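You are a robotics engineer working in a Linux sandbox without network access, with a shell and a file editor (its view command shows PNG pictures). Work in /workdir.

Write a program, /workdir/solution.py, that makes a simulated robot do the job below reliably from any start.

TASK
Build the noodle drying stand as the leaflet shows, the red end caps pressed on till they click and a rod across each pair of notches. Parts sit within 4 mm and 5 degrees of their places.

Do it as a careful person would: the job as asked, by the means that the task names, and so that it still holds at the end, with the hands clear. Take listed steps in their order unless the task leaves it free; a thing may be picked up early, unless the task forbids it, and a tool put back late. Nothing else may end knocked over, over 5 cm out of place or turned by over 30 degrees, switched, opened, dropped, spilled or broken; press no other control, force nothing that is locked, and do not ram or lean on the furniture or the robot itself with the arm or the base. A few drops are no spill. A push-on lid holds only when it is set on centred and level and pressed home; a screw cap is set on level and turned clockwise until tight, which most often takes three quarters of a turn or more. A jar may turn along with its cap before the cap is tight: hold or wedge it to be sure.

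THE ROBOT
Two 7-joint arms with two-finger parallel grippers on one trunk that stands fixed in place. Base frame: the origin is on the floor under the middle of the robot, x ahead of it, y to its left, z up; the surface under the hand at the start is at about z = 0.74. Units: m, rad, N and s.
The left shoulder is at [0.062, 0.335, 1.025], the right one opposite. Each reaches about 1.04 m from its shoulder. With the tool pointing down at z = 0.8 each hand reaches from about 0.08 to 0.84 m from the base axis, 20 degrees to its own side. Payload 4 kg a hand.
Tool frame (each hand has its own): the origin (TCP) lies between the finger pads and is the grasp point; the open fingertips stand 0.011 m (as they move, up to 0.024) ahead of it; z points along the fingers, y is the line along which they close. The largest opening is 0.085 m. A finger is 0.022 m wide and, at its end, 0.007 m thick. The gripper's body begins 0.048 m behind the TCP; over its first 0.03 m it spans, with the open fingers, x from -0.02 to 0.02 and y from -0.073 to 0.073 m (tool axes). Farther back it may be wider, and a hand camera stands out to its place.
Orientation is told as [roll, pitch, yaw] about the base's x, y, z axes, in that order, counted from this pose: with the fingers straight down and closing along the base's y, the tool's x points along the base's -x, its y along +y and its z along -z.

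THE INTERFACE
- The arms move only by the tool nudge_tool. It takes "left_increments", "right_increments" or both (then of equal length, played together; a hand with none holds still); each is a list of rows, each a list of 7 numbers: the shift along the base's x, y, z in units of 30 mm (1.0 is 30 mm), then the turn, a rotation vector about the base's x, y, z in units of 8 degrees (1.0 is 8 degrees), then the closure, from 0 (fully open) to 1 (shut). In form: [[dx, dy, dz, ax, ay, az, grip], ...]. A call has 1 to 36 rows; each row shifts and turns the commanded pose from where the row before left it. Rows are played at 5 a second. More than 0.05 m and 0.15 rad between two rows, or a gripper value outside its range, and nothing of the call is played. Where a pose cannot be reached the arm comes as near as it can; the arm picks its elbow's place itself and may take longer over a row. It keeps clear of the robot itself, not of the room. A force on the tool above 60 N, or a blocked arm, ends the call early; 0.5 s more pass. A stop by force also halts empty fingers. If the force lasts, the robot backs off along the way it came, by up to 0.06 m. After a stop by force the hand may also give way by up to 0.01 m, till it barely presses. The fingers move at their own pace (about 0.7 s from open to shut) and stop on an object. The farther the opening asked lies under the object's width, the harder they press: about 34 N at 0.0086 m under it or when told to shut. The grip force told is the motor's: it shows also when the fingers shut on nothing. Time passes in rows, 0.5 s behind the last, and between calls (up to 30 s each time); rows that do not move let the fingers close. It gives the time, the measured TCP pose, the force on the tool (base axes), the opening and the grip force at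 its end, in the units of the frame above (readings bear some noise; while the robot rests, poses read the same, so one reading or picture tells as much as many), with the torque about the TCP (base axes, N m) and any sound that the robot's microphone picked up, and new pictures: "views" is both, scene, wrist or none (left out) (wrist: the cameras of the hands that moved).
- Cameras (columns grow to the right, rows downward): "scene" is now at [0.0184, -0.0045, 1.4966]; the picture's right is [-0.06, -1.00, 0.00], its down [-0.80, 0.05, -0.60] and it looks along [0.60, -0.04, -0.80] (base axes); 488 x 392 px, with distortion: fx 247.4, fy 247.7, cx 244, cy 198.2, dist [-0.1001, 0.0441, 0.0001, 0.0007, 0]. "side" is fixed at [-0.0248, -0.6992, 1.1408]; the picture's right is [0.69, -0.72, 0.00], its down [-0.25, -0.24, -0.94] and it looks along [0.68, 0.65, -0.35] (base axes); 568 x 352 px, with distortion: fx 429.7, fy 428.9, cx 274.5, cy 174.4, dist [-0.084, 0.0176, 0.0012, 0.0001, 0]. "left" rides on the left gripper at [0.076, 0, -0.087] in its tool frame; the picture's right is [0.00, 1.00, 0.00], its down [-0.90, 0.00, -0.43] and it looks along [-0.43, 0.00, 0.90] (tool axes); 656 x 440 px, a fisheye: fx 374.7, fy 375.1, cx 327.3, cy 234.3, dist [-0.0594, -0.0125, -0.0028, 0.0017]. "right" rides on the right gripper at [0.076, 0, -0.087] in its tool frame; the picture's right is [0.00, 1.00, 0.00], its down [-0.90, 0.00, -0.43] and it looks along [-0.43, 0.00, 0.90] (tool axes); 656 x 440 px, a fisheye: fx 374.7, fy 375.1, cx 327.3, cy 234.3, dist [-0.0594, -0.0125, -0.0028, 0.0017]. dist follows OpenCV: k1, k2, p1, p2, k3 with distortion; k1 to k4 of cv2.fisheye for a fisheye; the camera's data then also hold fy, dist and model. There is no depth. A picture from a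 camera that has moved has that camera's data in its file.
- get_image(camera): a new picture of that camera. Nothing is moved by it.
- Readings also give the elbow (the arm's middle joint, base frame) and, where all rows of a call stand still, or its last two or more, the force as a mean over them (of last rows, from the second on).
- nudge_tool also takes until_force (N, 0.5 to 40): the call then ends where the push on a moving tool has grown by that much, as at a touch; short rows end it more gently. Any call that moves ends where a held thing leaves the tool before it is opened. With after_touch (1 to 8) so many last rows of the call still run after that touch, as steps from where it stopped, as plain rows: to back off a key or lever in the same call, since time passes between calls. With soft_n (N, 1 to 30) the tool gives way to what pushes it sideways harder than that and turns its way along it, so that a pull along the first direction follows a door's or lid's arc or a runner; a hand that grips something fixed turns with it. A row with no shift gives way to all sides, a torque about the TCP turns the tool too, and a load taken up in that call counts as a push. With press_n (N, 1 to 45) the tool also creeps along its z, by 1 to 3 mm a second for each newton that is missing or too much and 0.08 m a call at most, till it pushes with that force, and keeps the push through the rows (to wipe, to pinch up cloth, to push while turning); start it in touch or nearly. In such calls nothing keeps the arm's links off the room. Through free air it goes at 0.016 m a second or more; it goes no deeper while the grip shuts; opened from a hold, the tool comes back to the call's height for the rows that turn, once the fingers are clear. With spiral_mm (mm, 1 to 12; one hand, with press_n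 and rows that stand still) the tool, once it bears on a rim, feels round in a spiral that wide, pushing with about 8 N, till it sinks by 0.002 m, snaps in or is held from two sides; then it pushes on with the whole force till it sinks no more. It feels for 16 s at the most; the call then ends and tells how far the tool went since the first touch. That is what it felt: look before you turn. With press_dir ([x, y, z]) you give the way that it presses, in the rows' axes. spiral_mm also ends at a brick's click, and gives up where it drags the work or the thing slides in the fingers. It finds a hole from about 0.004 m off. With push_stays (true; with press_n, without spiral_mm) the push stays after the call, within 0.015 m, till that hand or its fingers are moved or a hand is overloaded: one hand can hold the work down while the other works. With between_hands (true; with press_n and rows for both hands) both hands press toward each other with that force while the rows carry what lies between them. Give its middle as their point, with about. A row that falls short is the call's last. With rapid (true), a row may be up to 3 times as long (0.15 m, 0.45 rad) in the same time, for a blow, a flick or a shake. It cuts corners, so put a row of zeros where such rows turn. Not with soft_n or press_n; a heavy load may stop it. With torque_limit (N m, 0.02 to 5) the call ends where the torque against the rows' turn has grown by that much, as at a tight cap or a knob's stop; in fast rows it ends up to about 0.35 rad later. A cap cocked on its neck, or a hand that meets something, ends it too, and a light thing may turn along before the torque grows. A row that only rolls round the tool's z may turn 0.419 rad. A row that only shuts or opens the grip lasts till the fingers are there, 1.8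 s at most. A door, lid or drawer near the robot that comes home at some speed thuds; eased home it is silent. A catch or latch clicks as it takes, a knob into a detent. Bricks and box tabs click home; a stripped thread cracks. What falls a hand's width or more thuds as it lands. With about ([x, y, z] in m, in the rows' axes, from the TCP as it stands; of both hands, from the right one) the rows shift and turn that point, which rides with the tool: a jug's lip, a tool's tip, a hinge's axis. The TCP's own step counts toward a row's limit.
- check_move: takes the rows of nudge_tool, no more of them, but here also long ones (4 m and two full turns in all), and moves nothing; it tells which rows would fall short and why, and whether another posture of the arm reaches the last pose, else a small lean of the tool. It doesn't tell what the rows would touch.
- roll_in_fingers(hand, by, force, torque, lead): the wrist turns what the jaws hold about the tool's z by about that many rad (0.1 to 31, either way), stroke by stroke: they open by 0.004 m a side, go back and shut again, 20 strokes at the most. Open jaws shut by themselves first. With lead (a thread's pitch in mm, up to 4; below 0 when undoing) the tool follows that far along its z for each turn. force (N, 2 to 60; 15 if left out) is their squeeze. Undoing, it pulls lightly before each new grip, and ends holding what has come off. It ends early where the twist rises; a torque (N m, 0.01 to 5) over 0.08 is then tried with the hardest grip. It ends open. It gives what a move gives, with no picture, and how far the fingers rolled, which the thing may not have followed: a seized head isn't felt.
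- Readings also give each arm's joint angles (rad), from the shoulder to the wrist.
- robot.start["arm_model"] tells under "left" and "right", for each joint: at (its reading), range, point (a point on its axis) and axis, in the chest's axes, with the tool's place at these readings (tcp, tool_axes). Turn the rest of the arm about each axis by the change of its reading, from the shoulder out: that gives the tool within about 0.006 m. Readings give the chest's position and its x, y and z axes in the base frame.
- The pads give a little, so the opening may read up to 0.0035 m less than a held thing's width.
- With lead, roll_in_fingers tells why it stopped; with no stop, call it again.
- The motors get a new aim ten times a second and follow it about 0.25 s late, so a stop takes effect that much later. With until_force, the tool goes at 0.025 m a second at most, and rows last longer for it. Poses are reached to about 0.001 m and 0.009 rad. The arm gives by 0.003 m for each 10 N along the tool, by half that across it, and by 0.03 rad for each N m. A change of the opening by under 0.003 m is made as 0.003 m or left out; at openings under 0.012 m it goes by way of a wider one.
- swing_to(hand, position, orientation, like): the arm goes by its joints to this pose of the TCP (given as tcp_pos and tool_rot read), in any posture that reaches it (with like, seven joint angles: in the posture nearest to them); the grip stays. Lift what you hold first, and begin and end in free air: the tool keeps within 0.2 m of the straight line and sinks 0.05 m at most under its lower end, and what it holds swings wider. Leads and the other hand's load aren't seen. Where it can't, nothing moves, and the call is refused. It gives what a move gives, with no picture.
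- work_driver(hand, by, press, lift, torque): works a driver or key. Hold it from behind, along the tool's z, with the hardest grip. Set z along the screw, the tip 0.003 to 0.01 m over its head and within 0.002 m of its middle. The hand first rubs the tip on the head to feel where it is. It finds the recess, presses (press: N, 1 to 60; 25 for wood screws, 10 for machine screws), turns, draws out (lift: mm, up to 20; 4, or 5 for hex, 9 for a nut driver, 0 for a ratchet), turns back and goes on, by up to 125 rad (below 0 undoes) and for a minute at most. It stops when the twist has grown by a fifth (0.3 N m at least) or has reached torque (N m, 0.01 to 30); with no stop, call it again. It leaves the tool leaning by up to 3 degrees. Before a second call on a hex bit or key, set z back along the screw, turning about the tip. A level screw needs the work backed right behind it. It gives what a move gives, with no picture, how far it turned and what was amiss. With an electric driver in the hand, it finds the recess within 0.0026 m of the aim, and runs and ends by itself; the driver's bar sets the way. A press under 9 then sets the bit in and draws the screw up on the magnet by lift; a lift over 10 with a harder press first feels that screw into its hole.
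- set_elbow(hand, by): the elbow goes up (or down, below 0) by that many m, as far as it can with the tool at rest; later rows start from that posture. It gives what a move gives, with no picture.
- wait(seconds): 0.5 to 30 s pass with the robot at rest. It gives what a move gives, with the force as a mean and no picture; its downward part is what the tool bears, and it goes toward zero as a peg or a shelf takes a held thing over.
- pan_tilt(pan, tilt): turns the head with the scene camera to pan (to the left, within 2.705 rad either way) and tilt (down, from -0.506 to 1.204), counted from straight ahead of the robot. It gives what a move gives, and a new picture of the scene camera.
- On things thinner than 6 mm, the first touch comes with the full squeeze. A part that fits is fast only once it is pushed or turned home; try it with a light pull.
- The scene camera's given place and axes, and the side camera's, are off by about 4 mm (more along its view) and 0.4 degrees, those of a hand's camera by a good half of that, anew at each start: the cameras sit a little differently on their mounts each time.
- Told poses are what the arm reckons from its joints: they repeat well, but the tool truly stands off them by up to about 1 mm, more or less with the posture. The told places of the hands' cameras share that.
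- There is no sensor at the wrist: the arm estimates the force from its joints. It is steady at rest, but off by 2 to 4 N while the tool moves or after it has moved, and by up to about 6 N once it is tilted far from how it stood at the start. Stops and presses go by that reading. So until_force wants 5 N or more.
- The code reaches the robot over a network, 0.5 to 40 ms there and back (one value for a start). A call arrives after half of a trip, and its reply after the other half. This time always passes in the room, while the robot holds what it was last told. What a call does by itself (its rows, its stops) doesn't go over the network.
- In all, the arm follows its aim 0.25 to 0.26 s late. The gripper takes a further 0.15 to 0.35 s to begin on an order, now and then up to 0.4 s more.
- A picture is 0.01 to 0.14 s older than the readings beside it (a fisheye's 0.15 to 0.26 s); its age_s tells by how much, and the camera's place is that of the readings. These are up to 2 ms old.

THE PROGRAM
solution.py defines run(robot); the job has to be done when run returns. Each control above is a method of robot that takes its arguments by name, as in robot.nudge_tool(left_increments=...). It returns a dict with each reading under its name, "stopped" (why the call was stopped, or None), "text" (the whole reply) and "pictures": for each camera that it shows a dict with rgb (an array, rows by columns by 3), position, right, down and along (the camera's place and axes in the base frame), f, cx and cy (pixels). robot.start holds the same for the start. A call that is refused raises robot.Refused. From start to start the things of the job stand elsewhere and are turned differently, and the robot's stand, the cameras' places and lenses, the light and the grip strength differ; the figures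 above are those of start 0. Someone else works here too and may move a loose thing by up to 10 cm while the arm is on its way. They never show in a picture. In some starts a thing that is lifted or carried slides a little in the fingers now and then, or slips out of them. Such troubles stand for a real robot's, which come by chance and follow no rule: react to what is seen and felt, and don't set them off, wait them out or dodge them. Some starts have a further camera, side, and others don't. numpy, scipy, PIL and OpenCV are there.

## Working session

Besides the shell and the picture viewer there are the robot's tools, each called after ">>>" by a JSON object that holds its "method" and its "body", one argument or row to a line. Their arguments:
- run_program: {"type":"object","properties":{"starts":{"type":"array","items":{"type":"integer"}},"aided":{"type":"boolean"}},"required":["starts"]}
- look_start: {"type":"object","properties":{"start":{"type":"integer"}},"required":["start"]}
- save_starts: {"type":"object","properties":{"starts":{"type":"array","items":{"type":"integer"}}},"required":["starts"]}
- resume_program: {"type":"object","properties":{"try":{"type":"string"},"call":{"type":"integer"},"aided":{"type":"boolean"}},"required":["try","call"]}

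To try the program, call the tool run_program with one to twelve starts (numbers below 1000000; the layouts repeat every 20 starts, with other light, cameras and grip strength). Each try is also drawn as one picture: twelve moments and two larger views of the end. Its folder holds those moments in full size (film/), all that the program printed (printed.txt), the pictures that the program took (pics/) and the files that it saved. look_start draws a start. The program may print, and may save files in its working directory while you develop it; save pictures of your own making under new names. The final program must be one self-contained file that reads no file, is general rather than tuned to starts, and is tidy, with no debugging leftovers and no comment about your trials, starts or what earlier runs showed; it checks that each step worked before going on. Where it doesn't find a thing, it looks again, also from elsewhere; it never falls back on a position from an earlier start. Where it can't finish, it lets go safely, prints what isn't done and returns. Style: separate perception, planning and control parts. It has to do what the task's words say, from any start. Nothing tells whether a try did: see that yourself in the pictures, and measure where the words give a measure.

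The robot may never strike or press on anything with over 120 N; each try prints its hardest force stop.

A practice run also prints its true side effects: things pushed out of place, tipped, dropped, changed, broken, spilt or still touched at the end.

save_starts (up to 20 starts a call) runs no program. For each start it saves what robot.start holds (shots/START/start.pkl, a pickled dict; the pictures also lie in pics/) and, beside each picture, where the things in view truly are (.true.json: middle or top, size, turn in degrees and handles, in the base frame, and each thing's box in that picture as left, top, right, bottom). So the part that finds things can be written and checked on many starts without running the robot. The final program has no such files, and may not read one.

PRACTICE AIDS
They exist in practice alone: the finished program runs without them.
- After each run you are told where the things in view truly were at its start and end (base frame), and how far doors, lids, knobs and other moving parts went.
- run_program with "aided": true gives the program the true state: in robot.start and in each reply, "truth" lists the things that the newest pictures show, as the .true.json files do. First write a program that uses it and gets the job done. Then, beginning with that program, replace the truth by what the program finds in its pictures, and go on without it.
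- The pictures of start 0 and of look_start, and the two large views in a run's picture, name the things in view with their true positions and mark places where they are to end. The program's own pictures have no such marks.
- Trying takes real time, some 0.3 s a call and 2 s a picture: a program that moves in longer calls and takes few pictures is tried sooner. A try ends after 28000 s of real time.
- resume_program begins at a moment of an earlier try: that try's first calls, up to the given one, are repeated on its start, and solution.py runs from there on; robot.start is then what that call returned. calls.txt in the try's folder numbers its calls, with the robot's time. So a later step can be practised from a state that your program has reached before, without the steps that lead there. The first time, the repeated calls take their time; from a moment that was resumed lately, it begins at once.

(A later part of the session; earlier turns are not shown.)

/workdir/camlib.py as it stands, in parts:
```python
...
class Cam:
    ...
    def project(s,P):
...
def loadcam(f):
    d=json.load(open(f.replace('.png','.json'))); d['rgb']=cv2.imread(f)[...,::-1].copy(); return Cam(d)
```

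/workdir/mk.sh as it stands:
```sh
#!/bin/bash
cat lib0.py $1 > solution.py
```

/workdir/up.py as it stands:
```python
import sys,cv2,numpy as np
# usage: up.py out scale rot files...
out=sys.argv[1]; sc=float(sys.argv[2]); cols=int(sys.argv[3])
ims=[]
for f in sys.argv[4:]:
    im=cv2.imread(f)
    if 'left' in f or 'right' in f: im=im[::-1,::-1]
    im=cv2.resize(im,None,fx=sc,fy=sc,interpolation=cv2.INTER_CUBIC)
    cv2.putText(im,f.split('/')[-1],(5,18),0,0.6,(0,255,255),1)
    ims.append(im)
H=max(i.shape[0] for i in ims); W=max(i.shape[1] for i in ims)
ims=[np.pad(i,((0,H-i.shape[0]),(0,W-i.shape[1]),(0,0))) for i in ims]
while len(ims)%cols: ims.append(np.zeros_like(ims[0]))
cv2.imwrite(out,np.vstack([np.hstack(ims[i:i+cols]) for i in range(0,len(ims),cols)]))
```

```bash
cd /workdir; head -56 runs/004_start0/printed.txt | cut -c1-120; P=runs/004_start0/pics; python3 up.py tmp/a.png 0.75 4 $(ls $P/*right.png | tail -14)
```

```text
left -> [0.45 0.35 1.08] got [0.4499, 0.3497, 1.0806] [-0.002, -0.001, 0.0] F [0.8, -0.7, 0.3] w 0.0851 t 2.1 None
right -> [ 0.56 -0.11  0.92] got [0.5598, -0.1091, 0.9197] [-0.002, 0.002, 0.0] F [-0.8, -1.5, 0.1] w 0.0851 t 4.2 None
zero [0.5596, -0.1096, 0.92] [0.0, 0.0, 0.0] [-0.7, -1.5, 0.0] [0.36, -0.08, 0.06] 0.0851 4.9
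zero [0.5597, -0.1096, 0.92] [0.0, 0.0, 0.0] [-0.6, -1.5, 0.0] [0.36, -0.07, 0.06] 0.0851 5.6
wait [0.5596, -0.1096, 0.92] [0.0, 0.0, 0.0] [-0.6, -1.5, 0.0] [0.35, -0.08, 0.06] 0.0851 7.1
ax0 0.3 [0.5603, -0.1098, 0.92] [0.0, 0.002, 0.0] [-0.9, -1.4, -1.4] [0.27, -0.15, 0.05] 0.0851 7.8
ax0 0.3 [0.5603, -0.1098, 0.9203] [0.0, 0.0, 0.0] [-0.7, -1.5, -1.3] [0.27, -0.12, 0.05] 0.0851 8.5
ax0 0.3 [0.5614, -0.1102, 0.9206] [0.0, 0.0, 0.0] [-0.7, -1.3, -1.5] [0.19, -0.13, 0.07] 0.0851 9.2
ax0 0.3 [0.5613, -0.1101, 0.9205] [0.0, 0.0, 0.0] [-0.7, -1.4, -1.5] [0.19, -0.13, 0.07] 0.0851 9.9
ax0 -0.3 [0.5613, -0.1101, 0.9206] [0.0, 0.0, 0.0] [-0.7, -1.3, -1.5] [0.18, -0.13, 0.07] 0.0851 10.6
ax0 -0.3 [0.5607, -0.1097, 0.9205] [0.0, 0.0, 0.0] [-0.5, -0.8, -0.8] [0.13, -0.1, 0.08] 0.0851 11.3
ax0 -0.3 [0.5607, -0.1097, 0.9202] [0.0, 0.0, 0.0] [-0.6, -0.8, -0.9] [0.12, -0.11, 0.08] 0.0851 12.0
ax0 -0.3 [0.5597, -0.11, 0.92] [0.0, 0.0, 0.0] [-0.5, -1.0, -1.1] [0.23, -0.15, 0.14] 0.0851 12.7
ax1 0.3 [0.5598, -0.11, 0.9201] [0.0, 0.0, 0.0] [-0.6, -1.0, -1.1] [0.23, -0.16, 0.15] 0.0851 13.4
ax1 0.3 [0.5598, -0.1087, 0.9204] [0.0, 0.0, 0.0] [-0.3, -1.1, -1.0] [0.23, -0.1, 0.19] 0.0851 14.1
ax1 0.3 [0.5598, -0.1087, 0.9202] [0.0, 0.0, 0.0] [-0.3, -1.1, -1.1] [0.23, -0.1, 0.18] 0.0851 14.8
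ax1 0.3 [0.5598, -0.1088, 0.9203] [0.0, 0.0, 0.0] [-0.3, -1.0, -1.0] [0.23, -0.1, 0.18] 0.0851 15.5
ax1 -0.3 [0.5598, -0.1088, 0.9203] [0.0, 0.0, 0.0] [-0.2, -1.0, -1.0] [0.23, -0.1, 0.19] 0.0851 16.2
ax1 -0.3 [0.5598, -0.1088, 0.9203] [0.0, 0.0, 0.0] [-0.2, -1.0, -1.0] [0.23, -0.1, 0.19] 0.0851 16.9
ax1 -0.3 [0.5598, -0.1088, 0.9203] [0.0, 0.0, 0.0] [-0.3, -1.0, -1.1] [0.23, -0.1, 0.19] 0.0851 17.6
ax1 -0.3 [0.5595, -0.11, 0.9202] [0.0, 0.0, 0.0] [0.2, -1.3, -1.2] [0.24, 0.0, 0.18] 0.0851 18.3
ax2 0.3 [0.5596, -0.11, 0.9203] [0.0, 0.0, 0.0] [0.2, -1.3, -1.2] [0.24, 0.0, 0.17] 0.0851 19.0
ax2 0.3 [0.5597, -0.1099, 0.9214] [0.0, 0.0, 0.0] [0.2, -1.5, -1.2] [0.27, -0.06, 0.13] 0.0851 19.7
ax2 0.3 [0.5598, -0.1099, 0.9214] [0.0, 0.0, 0.0] [0.3, -1.6, -1.3] [0.29, -0.06, 0.13] 0.0851 20.4
ax2 0.3 [0.5598, -0.1099, 0.9214] [0.0, 0.0, 0.0] [0.2, -1.6, -1.2] [0.27, -0.06, 0.13] 0.0851 21.1
ax2 -0.3 [0.5598, -0.1099, 0.9214] [0.0, 0.0, 0.0] [0.2, -1.6, -1.3] [0.28, -0.06, 0.13] 0.0851 21.8
ax2 -0.3 [0.5598, -0.1099, 0.9214] [0.0, 0.0, 0.0] [0.3, -1.5, -1.2] [0.27, -0.05, 0.13] 0.0851 22.5
ax2 -0.3 [0.5598, -0.1099, 0.9203] [0.0, 0.0, 0.0] [-0.2, -1.0, -1.0] [0.29, -0.08, 0.05] 0.0851 23.2
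ax2 -0.3 [0.5598, -0.1098, 0.9202] [0.0, 0.0, 0.0] [-0.2, -1.0, -1.0] [0.3, -0.08, 0.04] 0.0851 23.9
ax3 0.003 [0.5598, -0.1098, 0.9203] [0.0, 0.0, 0.0] [-0.2, -1.0, -1.1] [0.3, -0.08, 0.05] 0.0851 24.6
ax3 0.003 [0.5598, -0.1098, 0.9203] [0.0, 0.0, 0.0] [-0.2, -0.9, -1.0] [0.29, -0.08, 0.04] 0.0851 25.3
ax3 0.003 [0.5597, -0.1098, 0.9203] [0.009, 0.0, 0.0] [-0.1, -0.6, -0.6] [0.21, -0.06, 0.08] 0.0851 26.0
ax3 0.003 [0.5598, -0.1099, 0.9203] [0.009, 0.0, 0.0] [-0.1, -0.6, -0.6] [0.21, -0.06, 0.09] 0.0851 26.7
ax3 -0.003 [0.5598, -0.1099, 0.9203] [0.009, 0.0, 0.0] [-0.1, -0.6, -0.6] [0.22, -0.06, 0.09] 0.0851 27.4
ax3 -0.003 [0.5598, -0.1099, 0.9203] [0.009, 0.0, 0.0] [-0.1, -0.6, -0.6] [0.22, -0.06, 0.09] 0.0851 28.1
ax3 -0.003 [0.5599, -0.11, 0.9203] [0.0, 0.0, -0.002] [0.7, -0.6, -0.9] [0.1, 0.15, 0.09] 0.0851 28.8
ax3 -0.003 [0.5598, -0.1098, 0.9204] [0.0, 0.0, 0.0] [0.7, -0.6, -0.8] [0.11, 0.15, 0.1] 0.0851 29.5
ax4 0.003 [0.5598, -0.1098, 0.9204] [0.0, 0.0, 0.0] [0.8, -0.6, -0.9] [0.11, 0.15, 0.09] 0.0851 30.2
ax4 0.003 [0.5598, -0.1098, 0.9204] [0.002, 0.009, 0.0] [0.4, -0.8, -1.5] [0.23, 0.13, 0.03] 0.0851 30.9
ax4 0.003 [0.5599, -0.1099, 0.9203] [0.0, 0.009, 0.0] [0.4, -0.9, -1.5] [0.24, 0.13, 0.03] 0.0851 31.6
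ax4 0.003 [0.5599, -0.1098, 0.9204] [0.0, 0.009, 0.0] [0.5, -0.9, -1.5] [0.23, 0.14, 0.03] 0.0851 32.3
ax4 -0.003 [0.5599, -0.1098, 0.9204] [0.0, 0.009, 0.0] [0.5, -0.9, -1.6] [0.24, 0.13, 0.03] 0.0851 33.0
ax4 -0.003 [0.5599, -0.1099, 0.9204] [0.0, 0.009, 0.0] [0.5, -0.8, -1.5] [0.23, 0.14, 0.04] 0.0851 33.7
ax4 -0.003 [0.5599, -0.1099, 0.9203] [0.0, 0.0, 0.0] [0.5, -1.2, -2.1] [0.17, 0.11, 0.03] 0.0851 34.4
ax4 -0.003 [0.5598, -0.1099, 0.9204] [0.0, 0.0, 0.0] [0.3, -1.1, -2.0] [0.17, 0.08, 0.03] 0.0851 35.1
ax5 0.003 [0.5598, -0.1098, 0.9204] [0.0, 0.0, 0.0] [0.4, -1.2, -2.0] [0.17, 0.09, 0.03] 0.0851 35.8
ax5 0.003 [0.5598, -0.1098, 0.9205] [0.0, 0.0, 0.007] [0.4, -0.5, -2.0] [0.03, 0.05, 0.01] 0.0851 36.5
ax5 0.003 [0.5598, -0.1098, 0.9203] [0.0, 0.0, 0.009] [0.4, -0.4, -2.1] [0.05, 0.03, -0.04] 0.0851 37.2
ax5 0.003 [0.5598, -0.1099, 0.9203] [0.0, 0.0, 0.009] [0.4, -0.4, -2.1] [0.04, 0.03, -0.04] 0.0851 37.9
ax5 -0.003 [0.5598, -0.1098, 0.9204] [0.0, 0.0, 0.009] [0.4, -0.4, -2.1] [0.05, 0.04, -0.04] 0.0851 38.6
ax5 -0.003 [0.5598, -0.1098, 0.9204] [0.0, 0.0, 0.009] [0.4, -0.4, -2.1] [0.05, 0.03, -0.03] 0.0851 39.3
ax5 -0.003 [0.5598, -0.1099, 0.9202] [0.0, 0.0, -0.002] [0.1, -0.4, -1.6] [0.2, 0.01, 0.05] 0.0851 40.0
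ax5 -0.003 [0.5598, -0.1099, 0.9205] [0.0, 0.0, 0.0] [0.2, -0.3, -1.6] [0.19, 0.0, 0.05] 0.0851 40.7
right -> [ 0.57 -0.1   0.93] got [0.5703, -0.1001, 0.9297] [0.0, 0.002, -0.002] F [-0.3, 0.3, -1.1] w 0.0851 t 41.4 None
right -> [ 0.57 -0.1   0.93] got [0.5702, -0.0998, 0.9293] [0.005, -0.002, 0.799] F [-0.8, -0.3, -1.8] w 0.0851 t 44.0 N
right -> [ 0.57 -0.1   0.95] got [0.5706, -0.1001, 0.9386] [0.002, 0.0, 1.131] F [0.3, -0.5, -1.4] w 0.0851 t 46.4 None
```

View /workdir/tmp/a.png

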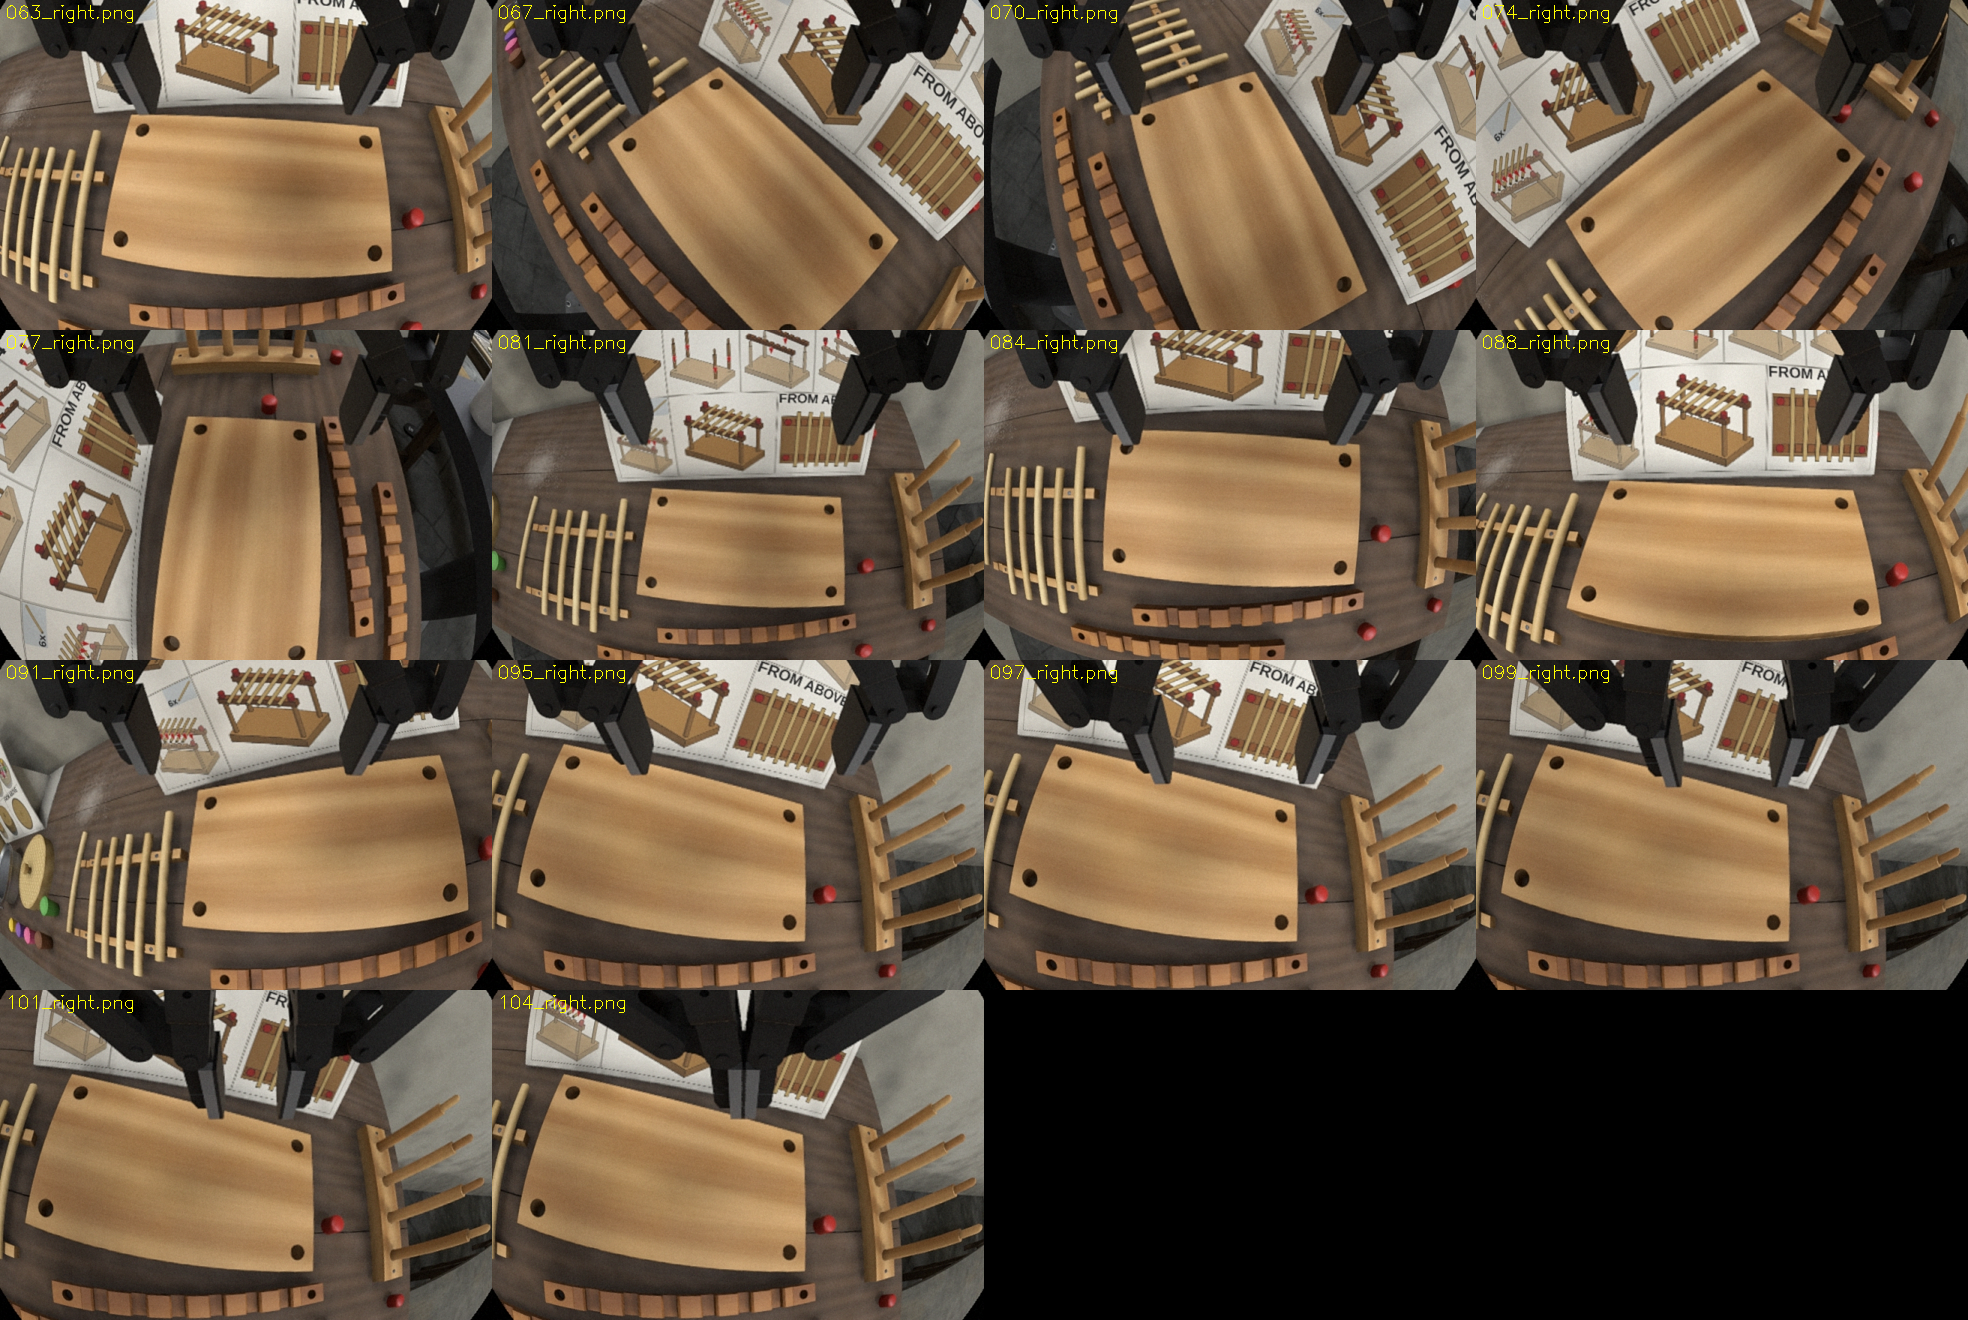

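```bash
cd /workdir; cat > m2.py <<'E'
from camlib import *
import glob,sys
from scipy.optimize import least_squares
from scipy.spatial.transform import Rotation as Rot
from scipy import ndimage as ndi
def sample(c,P,img):
    uv=c.project(P).astype(np.float32)
    return ndi.map_coordinates(img,[uv[...,1],uv[...,0]],order=1,mode='nearest')
def hole(c,p,r):
    g=c.rgb.astype(np.float32)[...,0]
    res=0.0003;n=60
    i,j=np.meshgrid(np.arange(-n,n+1),np.arange(-n,n+1),indexing='ij')
    uv=c.project(p)
    if not(12<uv[0]<644 and 12<uv[1]<428): return None
    im=sample(c,p+np.stack([i*res,j*res,0*i],-1),g)
    k=int(r*1.5/res); a,b=np.mgrid[-k:k+1,-k:k+1]; T=(np.hypot(a,b)*res>r).astype(np.float32)
    m=cv2.matchTemplate(im.astype(np.float32),T,cv2.TM_CCOEFF_NORMED); q=np.unravel_index(m.argmax(),m.shape)
    if m.max()<0.85: return None
    p=p+np.array([q[0]+k-n,q[1]+k-n,0])*res
    for it in range(2):
        th=np.linspace(0,2*np.pi,48,endpoint=False); e=np.stack([np.cos(th),np.sin(th),0*th],-1)
        rr=r+np.arange(-0.003,0.00301,0.0001)
        pr=sample(c,p+e[:,None]*rr[None,:,None],g)
        lo=pr[:,:8].mean(1,keepdims=True); hi=pr[:,-8:].mean(1,keepdims=True)
        fr=np.clip((pr-lo)/(hi-lo),0,1); re=rr[-1]+0.00005-fr.sum(1)*0.0001
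        A=np.c_[e[:,:2],np.ones(48)]; x=np.linalg.lstsq(A,re,rcond=None)[0]
        p=p+[x[0],x[1],0]
    return p,x[2],np.std(A@x-re)
fs=sorted(glob.glob(sys.argv[1]+'/pics/*right.png'))[:-4]
obs=[];cams=[]
def holes(b,L=0.122,W=0.06):
    ex=np.array([np.cos(b[3]),np.sin(b[3]),0]);ey=np.array([-ex[1],ex[0],0])
    return [b[:3]+u*L*ex+v*W*ey for u in(-1,1) for v in(-1,1)]
b0=np.array([0.576,-0.102,0.77,np.radians(-93)])
for f in fs:
    c=loadcam(f);cams.append(c)
    for k,p in enumerate(holes(b0)):
        h=hole(c,p,0.0082)
        if h: obs.append((len(cams)-1,k,c.project(h[0]))); print(f[-13:],k,np.round((h[0]-p)*1e3,2),round(h[1]*1e3,2),round(h[2]*1e3,2))
import copy
def corr(c,x):
    c=copy.copy(c); c.p=c.p+x[:3]@c.R; c.R=Rot.from_rotvec(x[3:6]).as_matrix().T@c.R; return c
def res(x,free,sel=None):
    H=holes(x[6:10],*(x[10:12] if free else (0.122,0.06)))
    cs=[corr(c,x) for c in cams]
    return np.concatenate([cs[i].project(H[k])-uv for i,k,uv in obs if sel is None or i in sel]+[x[:3]/0.003*0.2,x[3:6]/0.004*0.2])
for free in (0,1):
    r=least_squares(res,np.r_[np.zeros(6),b0,0.122,0.06],args=(free,),x_scale=1e-3)
    print(np.round(r.x*1e3,2),np.degrees(r.x[9]),r.fun.std())
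    print(np.round(r.fun[:-6].reshape(-1,2),1).T)
for sel in ([1,2,4],[1,2,4,6],[0,1,2,4],[1,5,6],[1,6],[1,3,5,6],[1,8,9,10]):
    r=least_squares(res,np.r_[np.zeros(6),b0,0.122,0.06],args=(0,sel),x_scale=1e-3)
    print(sel,np.round(r.x*1e3,2)[:9],np.degrees(r.x[9]).round(2),r.fun.std().round(2))
E
python3 m2.py runs/004_start0; for f in runs/004_start0/pics/*right.json; do cut -c1-150 $f; echo; done
```

```text
000_right.png 0 [-2.97 -3.99  0.  ] 7.92 0.08
000_right.png 1 [-4.58 -5.47  0.  ] 7.94 0.08
000_right.png 2 [-4.43 -1.7   0.  ] 7.92 0.09
000_right.png 3 [-6.11 -2.77  0.  ] 7.95 0.11
063_right.png 0 [-1.01 -2.46  0.  ] 8.09 0.05
063_right.png 1 [-2.97 -3.64  0.  ] 8.01 0.11
063_right.png 2 [-2.64  0.12  0.  ] 8.08 0.08
063_right.png 3 [-4.35 -0.3   0.  ] 8.03 0.08
067_right.png 0 [ 1.18 -4.15  0.  ] 8.0 0.06
067_right.png 1 [-0.67 -5.4   0.  ] 7.98 0.13
067_right.png 3 [-1.75 -1.82  0.  ] 8.06 0.09
070_right.png 0 [ 2.23 -4.    0.  ] 7.92 0.08
070_right.png 1 [ 0.66 -5.04  0.  ] 7.94 0.12
070_right.png 3 [-0.61 -1.68  0.  ] 8.1 0.09
074_right.png 1 [-3.23 -1.41  0.  ] 8.04 0.12
074_right.png 2 [-3.26  2.25  0.  ] 8.03 0.1
074_right.png 3 [-5.26  2.12  0.  ] 7.93 0.08
077_right.png 1 [-2.29  1.19  0.  ] 8.15 0.09
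077_right.png 2 [-2.4   5.26  0.  ] 8.01 0.08
077_right.png 3 [-4.15  4.84  0.  ] 7.93 0.12
081_right.png 0 [-1.95 -2.42  0.  ] 8.04 0.1
081_right.png 1 [-3.27 -3.54  0.  ] 7.91 0.14
081_right.png 2 [-3.39 -0.61  0.  ] 8.02 0.09
081_right.png 3 [-4.68 -1.11  0.  ] 7.91 0.11
084_right.png 0 [-1.7  -2.54  0.  ] 8.05 0.08
084_right.png 2 [-3.22 -0.86  0.  ] 8.14 0.07
084_right.png 3 [-4.21 -1.27  0.  ] 7.99 0.1
088_right.png 0 [-0.92 -2.74  0.  ] 8.04 0.05
088_right.png 1 [-3.43 -4.1   0.  ] 7.93 0.12
088_right.png 2 [-2.54  0.34  0.  ] 8.02 0.07
088_right.png 3 [-4.71 -0.01  0.  ] 7.93 0.1
091_right.png 0 [-1.64 -2.49  0.  ] 8.04 0.09
091_right.png 1 [-3.69 -3.55  0.  ] 7.98 0.1
091_right.png 2 [-2.45  0.66  0.  ] 8.11 0.09
091_right.png 3 [-4.33  0.35  0.  ] 8.04 0.08
095_right.png 0 [-0.37 -2.73  0.  ] 8.05 0.08
095_right.png 1 [-1.7  -3.99  0.  ] 8.08 0.07
095_right.png 2 [-2.46 -1.37  0.  ] 8.09 0.12
095_right.png 3 [-3.73 -1.9   0.  ] 7.96 0.08
[ 2.28000e+00  6.10000e-01 -1.90000e+00 -7.07000e+00  3.00000e-02
 -7.30000e-01  5.75790e+02 -1.01590e+02  7.69680e+02 -1.62943e+03
  1.22000e+02  6.00000e+01] -93.35952324992267 0.19252518259969273
[[-0.3 -0.3 -0.4 -0.3 -0.2 -0.2 -0.4 -0.2  0.1  0.2 -0.1 -0.   0.2 -0.2
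   0.1 -0.1  0.   0.1 -0.  -0.   0.2  0.2  0.1  0.1  0.3  0.3  0.3 -0.2
  -0.  -0.3 -0.1  0.   0.2  0.1  0.3  0.1 -0.   0.3  0.2]
 [ 0.1  0.   0.1  0.  -0.2  0.1  0.   0.  -0.   0.   0.1 -0.1 -0.1 -0.1
  -0.3 -0.5 -0.2 -0.1  0.1  0.4  0.1  0.2 -0.1  0.   0.3  0.1  0.2 -0.
   0.3  0.2  0.2  0.1  0.   0.1 -0.1 -0.2 -0.1 -0.4 -0.2]]
[ 2.06000e+00  6.60000e-01 -1.53000e+00 -7.07000e+00  7.80000e-01
 -6.90000e-01  5.75780e+02 -1.01570e+02  7.70020e+02 -1.62929e+03
  1.21690e+02  5.98300e+01] -93.35137713565271 0.1790913133123807
[[-0.3 -0.3 -0.1  0.  -0.2 -0.2 -0.4 -0.2  0.   0.2 -0.1 -0.1  0.2 -0.2
   0.1 -0.1 -0.   0.1 -0.  -0.1 -0.   0.1  0.1  0.1  0.2  0.2  0.2 -0.1
  -0.  -0.3 -0.2 -0.   0.1  0.1  0.2  0.1  0.   0.3  0.2]
 [ 0.2  0.   0.3  0.1 -0.1  0.1  0.   0.  -0.   0.   0.1 -0.2 -0.1 -0.1
  -0.3 -0.5 -0.2 -0.1  0.1  0.3  0.   0.  -0.1 -0.1  0.2  0.1  0.1  0.1
   0.3  0.3  0.2  0.2  0.   0.1 -0.1 -0.2 -0.2 -0.4 -0.2]]
[1, 2, 4] [ 1.5200e+00  1.6000e-01 -5.0000e-01 -5.9200e+00  1.7400e+00  6.9000e-01
  5.7580e+02 -1.0168e+02  7.6801e+02] -93.44 0.15
[1, 2, 4, 6] [ 1.5800e+00 -1.4000e-01 -8.4000e-01 -7.4200e+00  1.6300e+00  2.9000e-01
  5.7575e+02 -1.0168e+02  7.6835e+02] -93.41 0.14
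[0, 1, 2, 4] [ 2.2400e+00  3.3000e-01 -5.1000e-01 -5.4300e+00 -8.8000e-01  1.2500e+00
  5.7581e+02 -1.0174e+02  7.6807e+02] -93.5 0.14
[1, 5, 6] [ 1.4500e+00 -4.9000e-01  4.0000e-02 -7.2200e+00  2.4000e+00  6.8000e-01
  5.7571e+02 -1.0140e+02  7.6728e+02] -93.39 0.1
[1, 6] [ 1.6000e-01 -1.8000e-01  2.0000e-01 -7.2900e+00  2.3300e+00  8.5000e-01
  5.7606e+02 -1.0270e+02  7.6732e+02] -93.42 0.1
[1, 3, 5, 6] [ 1.6300e+00 -2.4000e-01 -3.0000e-02 -6.8500e+00  2.0600e+00  3.6000e-01
  5.7580e+02 -1.0140e+02  7.6746e+02] -93.4 0.11
[1, 8, 9, 10] [   1.67    1.53   -1.39   -6.77    2.73   -2.07  576.8  -101.42  769.63] -93.25 0.15
{"position": [0.3748, -0.3028, 1.1269], "right": [-0.0008, 1.0, 0.0018], "down": [0.9032, -0.0001, 0.4293], "along": [0.4293, 0.002, -0.9032], "f": 37

{"position": [0.4936, -0.099, 1.0168], "right": [-0.0005, 1.0, 0.0009], "down": [0.9032, -0.0, 0.4293], "along": [0.4293, 0.001, -0.9032], "f": 374.7,

{"position": [0.5168, -0.1547, 1.0164], "right": [-0.7161, 0.6979, 0.0056], "down": [0.6312, 0.6442, 0.432], "along": [0.2978, 0.3129, -0.9018], "f": 

{"position": [0.5376, -0.1687, 1.0257], "right": [-0.9051, 0.4252, 0.0008], "down": [0.3842, 0.8169, 0.4302], "along": [0.1822, 0.3897, -0.9028], "f":

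{"position": [0.5177, -0.0441, 1.0162], "right": [0.7171, 0.697, -0.0074], "down": [0.6304, -0.644, 0.4334], "along": [0.2973, -0.3155, -0.9011], "f":

{"position": [0.5698, -0.0237, 1.0368], "right": [1.0, 0.008, -0.0016], "down": [0.008, -0.9028, 0.4299], "along": [0.0021, -0.4299, -0.9029], "f": 37

{"position": [0.4933, -0.1003, 1.1372], "right": [0.0006, 1.0, 0.01], "down": [0.9045, -0.0048, 0.4266], "along": [0.4266, 0.0088, -0.9044], "f": 374.

{"position": [0.5698, -0.0993, 1.055], "right": [0.0011, 1.0, -0.0044], "down": [0.9947, -0.0007, 0.1024], "along": [0.1024, -0.0044, -0.9947], "f": 3

{"position": [0.4516, -0.0996, 0.9905], "right": [-0.0007, 1.0, 0.0038], "down": [0.7376, -0.0021, 0.6752], "along": [0.6752, 0.0032, -0.7376], "f": 3

{"position": [0.4927, -0.1323, 1.011], "right": [0.0015, 0.9209, 0.3897], "down": [0.9033, -0.1685, 0.3946], "along": [0.429, 0.3514, -0.8321], "f": 3

{"position": [0.4942, -0.066, 1.01], "right": [-0.001, 0.9227, -0.3855], "down": [0.9044, 0.1653, 0.3935], "along": [0.4268, -0.3483, -0.8346], "f": 3

{"position": [0.4942, -0.066, 1.0101], "right": [-0.001, 0.9228, -0.3854], "down": [0.9044, 0.1653, 0.3935], "along": [0.4268, -0.3482, -0.8346], "f":

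{"position": [0.4942, -0.066, 1.0101], "right": [-0.001, 0.9228, -0.3854], "down": [0.9044, 0.1653, 0.3935], "along": [0.4268, -0.3482, -0.8347], "f":

{"position": [0.4942, -0.066, 1.01], "right": [-0.001, 0.9228, -0.3854], "down": [0.9044, 0.1653, 0.3934], "along": [0.4268, -0.3482, -0.8347], "f": 3

{"position": [0.4942, -0.066, 1.0101], "right": [-0.001, 0.9228, -0.3854], "down": [0.9044, 0.1653, 0.3935], "along": [0.4268, -0.3482, -0.8347], "f":
```

```bash
cd /workdir; cat > lib0.py <<'E'
import numpy as np, cv2, pickle, json
from scipy.spatial.transform import Rotation as Rot
R0=np.diag([-1.,1.,-1.])
def rpy2R(r): return Rot.from_euler('xyz',r).as_matrix()@R0
def R2rpy(R): return Rot.from_matrix(R@R0).as_euler('xyz')
def yawR(a): return rpy2R([0,0,a])
class Arm:
    def __init__(s,robot,h,grip=0.):
        s.r=robot; s.h=h; s.last=robot.start; s.g=grip; s.sync()
    def sync(s): s.cp,s.cR=s.pose()
    def pose(s): return np.array(s.last[s.h+'_tcp_pos']),rpy2R(s.last[s.h+'_tool_rot'])
    def rep(s,tag):
        o=s.last;h=s.h;p,R=s.pose()
        extra=[l for l in o['text'].split('\n') if not l.startswith(('left_','right_','chest','head','time_s','truth','pictures'))]
        print(f"{o['time_s']:6.1f} {h} {tag}",o[h+'_tcp_pos'],o[h+'_tool_rot'],'err',np.round((p-s.cp)*1e3,1),np.round(Rot.from_matrix(R@s.cR.T).as_rotvec()*1e3,0),'F',o[h+'_force'],'T',o[h+'_ft_torque'],'w',o[h+'_grip_width'],o[h+'_gripper_force'],o['stopped'],extra)
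    def rows(s,p,R,step=0.04,astep=0.13):
        d=np.array(p)-s.cp; w=Rot.from_matrix(R@s.cR.T).as_rotvec()
        n=int(max(1,np.ceil(np.linalg.norm(d)/step),np.ceil(np.linalg.norm(w)/astep)))
        s.cp=np.array(p,float); s.cR=R
        return [[float(v) for v in list(d/n/0.03)+list(w/n/np.radians(8))+[s.g]]]*n
    def play(s,rows,tag='',**kw):
        while rows:
            s.last=s.r.nudge_tool(**{s.h+'_increments':rows[:36]},**kw); rows=rows[36:]
            if s.last['stopped']: break
        s.rep(tag)
        if s.last['stopped'] or 'press_n' in kw: s.sync()
        return s.last
    def still(s,n=1): return [[0,0,0,0,0,0,s.g]]*n
    def move(s,p,R=None,step=0.04,astep=0.13,fine=True,**kw):
        if R is None: R=s.cR
        p=np.array(p,float)
        if fine and not kw:
            rows=s.rows(p+[0,0,0.003],R,step,astep)+s.still()+s.rows(p,R)+s.still()
        else: rows=s.rows(p,R,step,astep)
        return s.play(rows,'move',**kw)
    def by(s,d,**kw): return s.move(s.cp+np.array(d),fine=False,**kw)
    def grip(s,w):
        s.g=float(np.clip(1-w/0.085,0,1)); return s.play(s.still(2),'grip')
    def pic(s,c=None): return s.r.get_image(camera=c or s.h)
def truth(o,name):
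    return [(t['centre'],t['yaw'],t['tilt'],t['foot_top_z']) for t in o.get('truth',[]) if t['name']==name]
B0=np.array([0.5758,-0.1016,0.77]);BY=np.radians(-3.36)
def bp(u,v,z): return np.array([B0[0]+u*np.cos(BY)-v*np.sin(BY),B0[1]+u*np.sin(BY)+v*np.cos(BY),z])
E
cat > exp3.py <<'E'
def run(robot):
    L=Arm(robot,'left');a=Arm(robot,'right')
    L.move([0.45,0.35,1.08])
    for k,(x,(u,v)) in enumerate(zip((0.658,0.603,0.548,0.493),((0.06,0.122),(-0.06,0.122),(0.06,-0.122),(-0.06,-0.122)))):
        a.grip(0.045)
        a.move([x,-0.387,0.96]); 
        if k==0: a.pic()
        a.move([x,-0.387,0.885]); 
        if k==0: a.pic()
        a.grip(0.0); a.pic()
        a.by([0,0,0.01],step=0.005);a.by([0,0,0.045],step=0.02); a.pic()
        if k==0: a.pic('side')
        z=0.885+0.055
        h=bp(u,v,z)
        a.move([x,-0.31,z],fine=False)
        if k<2: a.move([h[0],-0.12,z],fine=False)
        a.move(h+[0,0.015,-0.02]); a.pic()
        a.move(h+[0,0,-0.022]); a.pic()
        a.by([0,0,-0.036],step=0.003,until_force=8); a.pic()
        a.play(a.still(5),'press',press_n=10,spiral_mm=4)
        o=a.pic('side'); print(truth(o,'post'),truth(o,'wooden base'))
        a.grip(0.04)
        a.move([a.cp[0],a.cp[1],0.97],fine=False); o=a.pic();print(truth(o,'post'))
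    a.pic('side')
E
./mk.sh exp3.py
```

```text
(no output)
```

>>> {"method": "run_program", "body": {
  "starts": [0],
  "aided": true
}}

```text
start 0: the program ran to its end; ended at 153 s after 87 calls; force stops 0; side effects: none; picture: runs/005_start0/film.png
truly, at the start (base frame, m): wooden base middle [0.576, -0.102, 0.755], turned -93.0 degrees; post middle [0.658, -0.387, 0.831], turned -90.0 degrees; post middle [0.603, -0.387, 0.831], turned -90.0 degrees; post middle [0.548, -0.387, 0.831], turned -90.0 degrees; post middle [0.493, -0.387, 0.831], turned -90.0 degrees; notched rail middle [0.455, -0.122, 0.75], turned -87.0 degrees; notched rail middle [0.403, -0.025, 0.75], turned -90.0 degrees; noodle rod middle [0.555, 0.085, 0.758], turned -90.0 degrees; noodle rod middle [0.529, 0.119, 0.758], turned -91.0 degrees; noodle rod middle [0.533, 0.156, 0.758], turned -90.0 degrees; noodle rod middle [0.533, 0.19, 0.758], turned -90.0 degrees; noodle rod middle [0.533, 0.228, 0.758], turned -90.0 degrees; noodle rod middle [0.562, 0.31, 0.746], turned -95.0 degrees; red end cap middle [0.784, -0.343, 0.751], turned -34.0 degrees; red end cap middle [0.543, -0.286, 0.751], turned 85.0 degrees; red end cap middle [0.409, -0.278, 0.751], turned -101.0 degrees
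truly, at the end (base frame, m): wooden base middle [0.577, -0.101, 0.755], turned -94.0 degrees; post middle [0.644, 0.017, 0.836], turned -84.0 degrees; post middle [0.524, 0.024, 0.836], turned -83.0 degrees; post middle [0.629, -0.227, 0.836], turned -84.0 degrees; post middle [0.509, -0.219, 0.837], turned -82.0 degrees; notched rail middle [0.455, -0.122, 0.75], turned -87.0 degrees; notched rail middle [0.403, -0.025, 0.75], turned -90.0 degrees; noodle rod middle [0.555, 0.085, 0.758], turned -90.0 degrees; noodle rod middle [0.529, 0.119, 0.758], turned -91.0 degrees; noodle rod middle [0.533, 0.156, 0.758], turned -90.0 degrees; noodle rod middle [0.533, 0.19, 0.758], turned -90.0 degrees; noodle rod middle [0.533, 0.228, 0.758], turned -90.0 degrees; noodle rod middle [0.562, 0.31, 0.746], turned -95.0 degrees; red end cap middle [0.784, -0.343, 0.751], turned -34.0 degrees; red end cap middle [0.543, -0.286, 0.751], turned 85.0 degrees; red end cap middle [0.409, -0.278, 0.751], turned -101.0 degrees
tool's z of: [6.283, -0.873]"]
 126.7 right move [0.4919, -0.31, 0.9337] [-0.003, 0.002, -0.004] err [-1.1  0.  -6.3] [1. 6. 8.] F [-0.5, -0.9, -1.0] T [0.15, 0.04, 0.04] w 0.016 33.6 None ["right joints allow a turn about the tool's z of: [6.283, -1.047]"]
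 128.4 right move [0.5079, -0.2043, 0.9136] [0.0, 0.002, -0.002] err [-0.9  0.6 -6.4] [ 4.  6. 10.] F [-0.1, -0.6, -1.2] T [0.12, -0.06, 0.16] w 0.016 33.6 None ["right joints allow a turn about the tool's z of: [6.283, -1.222]"]
 129.7 right move [0.5077, -0.2202, 0.9116] [0.0, 0.002, -0.002] err [-1.1 -0.3 -6.4] [ 4.  6. 10.] F [-0.6, -0.8, -1.0] T [0.23, 0.04, 0.12] w 0.016 34.0 None ["right joints allow a turn about the tool's z of: [6.283, -1.222]"]
 132.8 right move [0.5082, -0.2192, 0.884] [0.0, 0.002, -0.002] err [-0.6  0.7  2. ] [ 4.  6. 10.] F [-0.9, -1.4, 0.5] T [0.24, -0.03, 0.06] w 0.016 33.9 stopped in row 13 (right hand): the force on the tool changed by as much as was asked; the commanded pose now lies on the row's line, as far along as the tool got ["right joints allow a turn about the tool's z of: [6.283, -1.047]", "stopped in row 13 (right hand): the force on the tool changed by as much as was asked; the commanded pose now lies on the row's line, as far along as the tool got"]
 149.9 right press [0.5085, -0.2185, 0.8825] [-0.005, -0.004, 0.005] err [ 0.3  0.7 -1.5] [-5. -6.  7.] F [-1.7, -2.1, 8.5] T [-0.05, 0.01, 0.02] w 0.0156 33.6 None ["right joints allow a turn about the tool's z of: [6.283, -1.047]", 'the right tool went since the first touch: [0.0002, 0.0007, -0.0012]']
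[([0.644, 0.017, 0.836], -84.0, 0, [0.745, 0.928]), ([0.524, 0.024, 0.836], -83.0, 0, [0.745, 0.928]), ([0.629, -0.227, 0.836], -84.0, 0, [0.745, 0.928]), ([0.509, -0.219, 0.837], -82.0, 0, [0.745, 0.928])] [([0.577, -0.101, 0.755], -94.0, 0, [0.74, 0.77])]
 151.7 right grip [0.5082, -0.2182, 0.8825] [-0.007, -0.003, 0.007] err [-0.3  0.3  0. ] [-2.  1.  2.] F [0.0, -0.3, -2.1] T [0.05, 0.04, 0.06] w 0.0405 0.2 None ["right joints allow a turn about the tool's z of: [6.283, -1.047]"]
 152.9 right move [0.5076, -0.2185, 0.9664] [0.002, 0.0, -0.003] err [-0.9  0.  -3.6] [ 7.  4. -8.] F [-0.1, 0.4, -2.0] T [0.05, 0.03, -0.16] w 0.0405 0.1 None ["right joints allow a turn about the tool's z of: [6.283, -1.222]"]
[([0.644, 0.017, 0.836], -84.0, 0, [0.745, 0.928]), ([0.524, 0.024, 0.836], -83.0, 0, [0.745, 0.928]), ([0.629, -0.227, 0.836], -84.0, 0, [0.745, 0.928]), ([0.509, -0.219, 0.836], -82.0, 0, [0.745, 0.928])]
```

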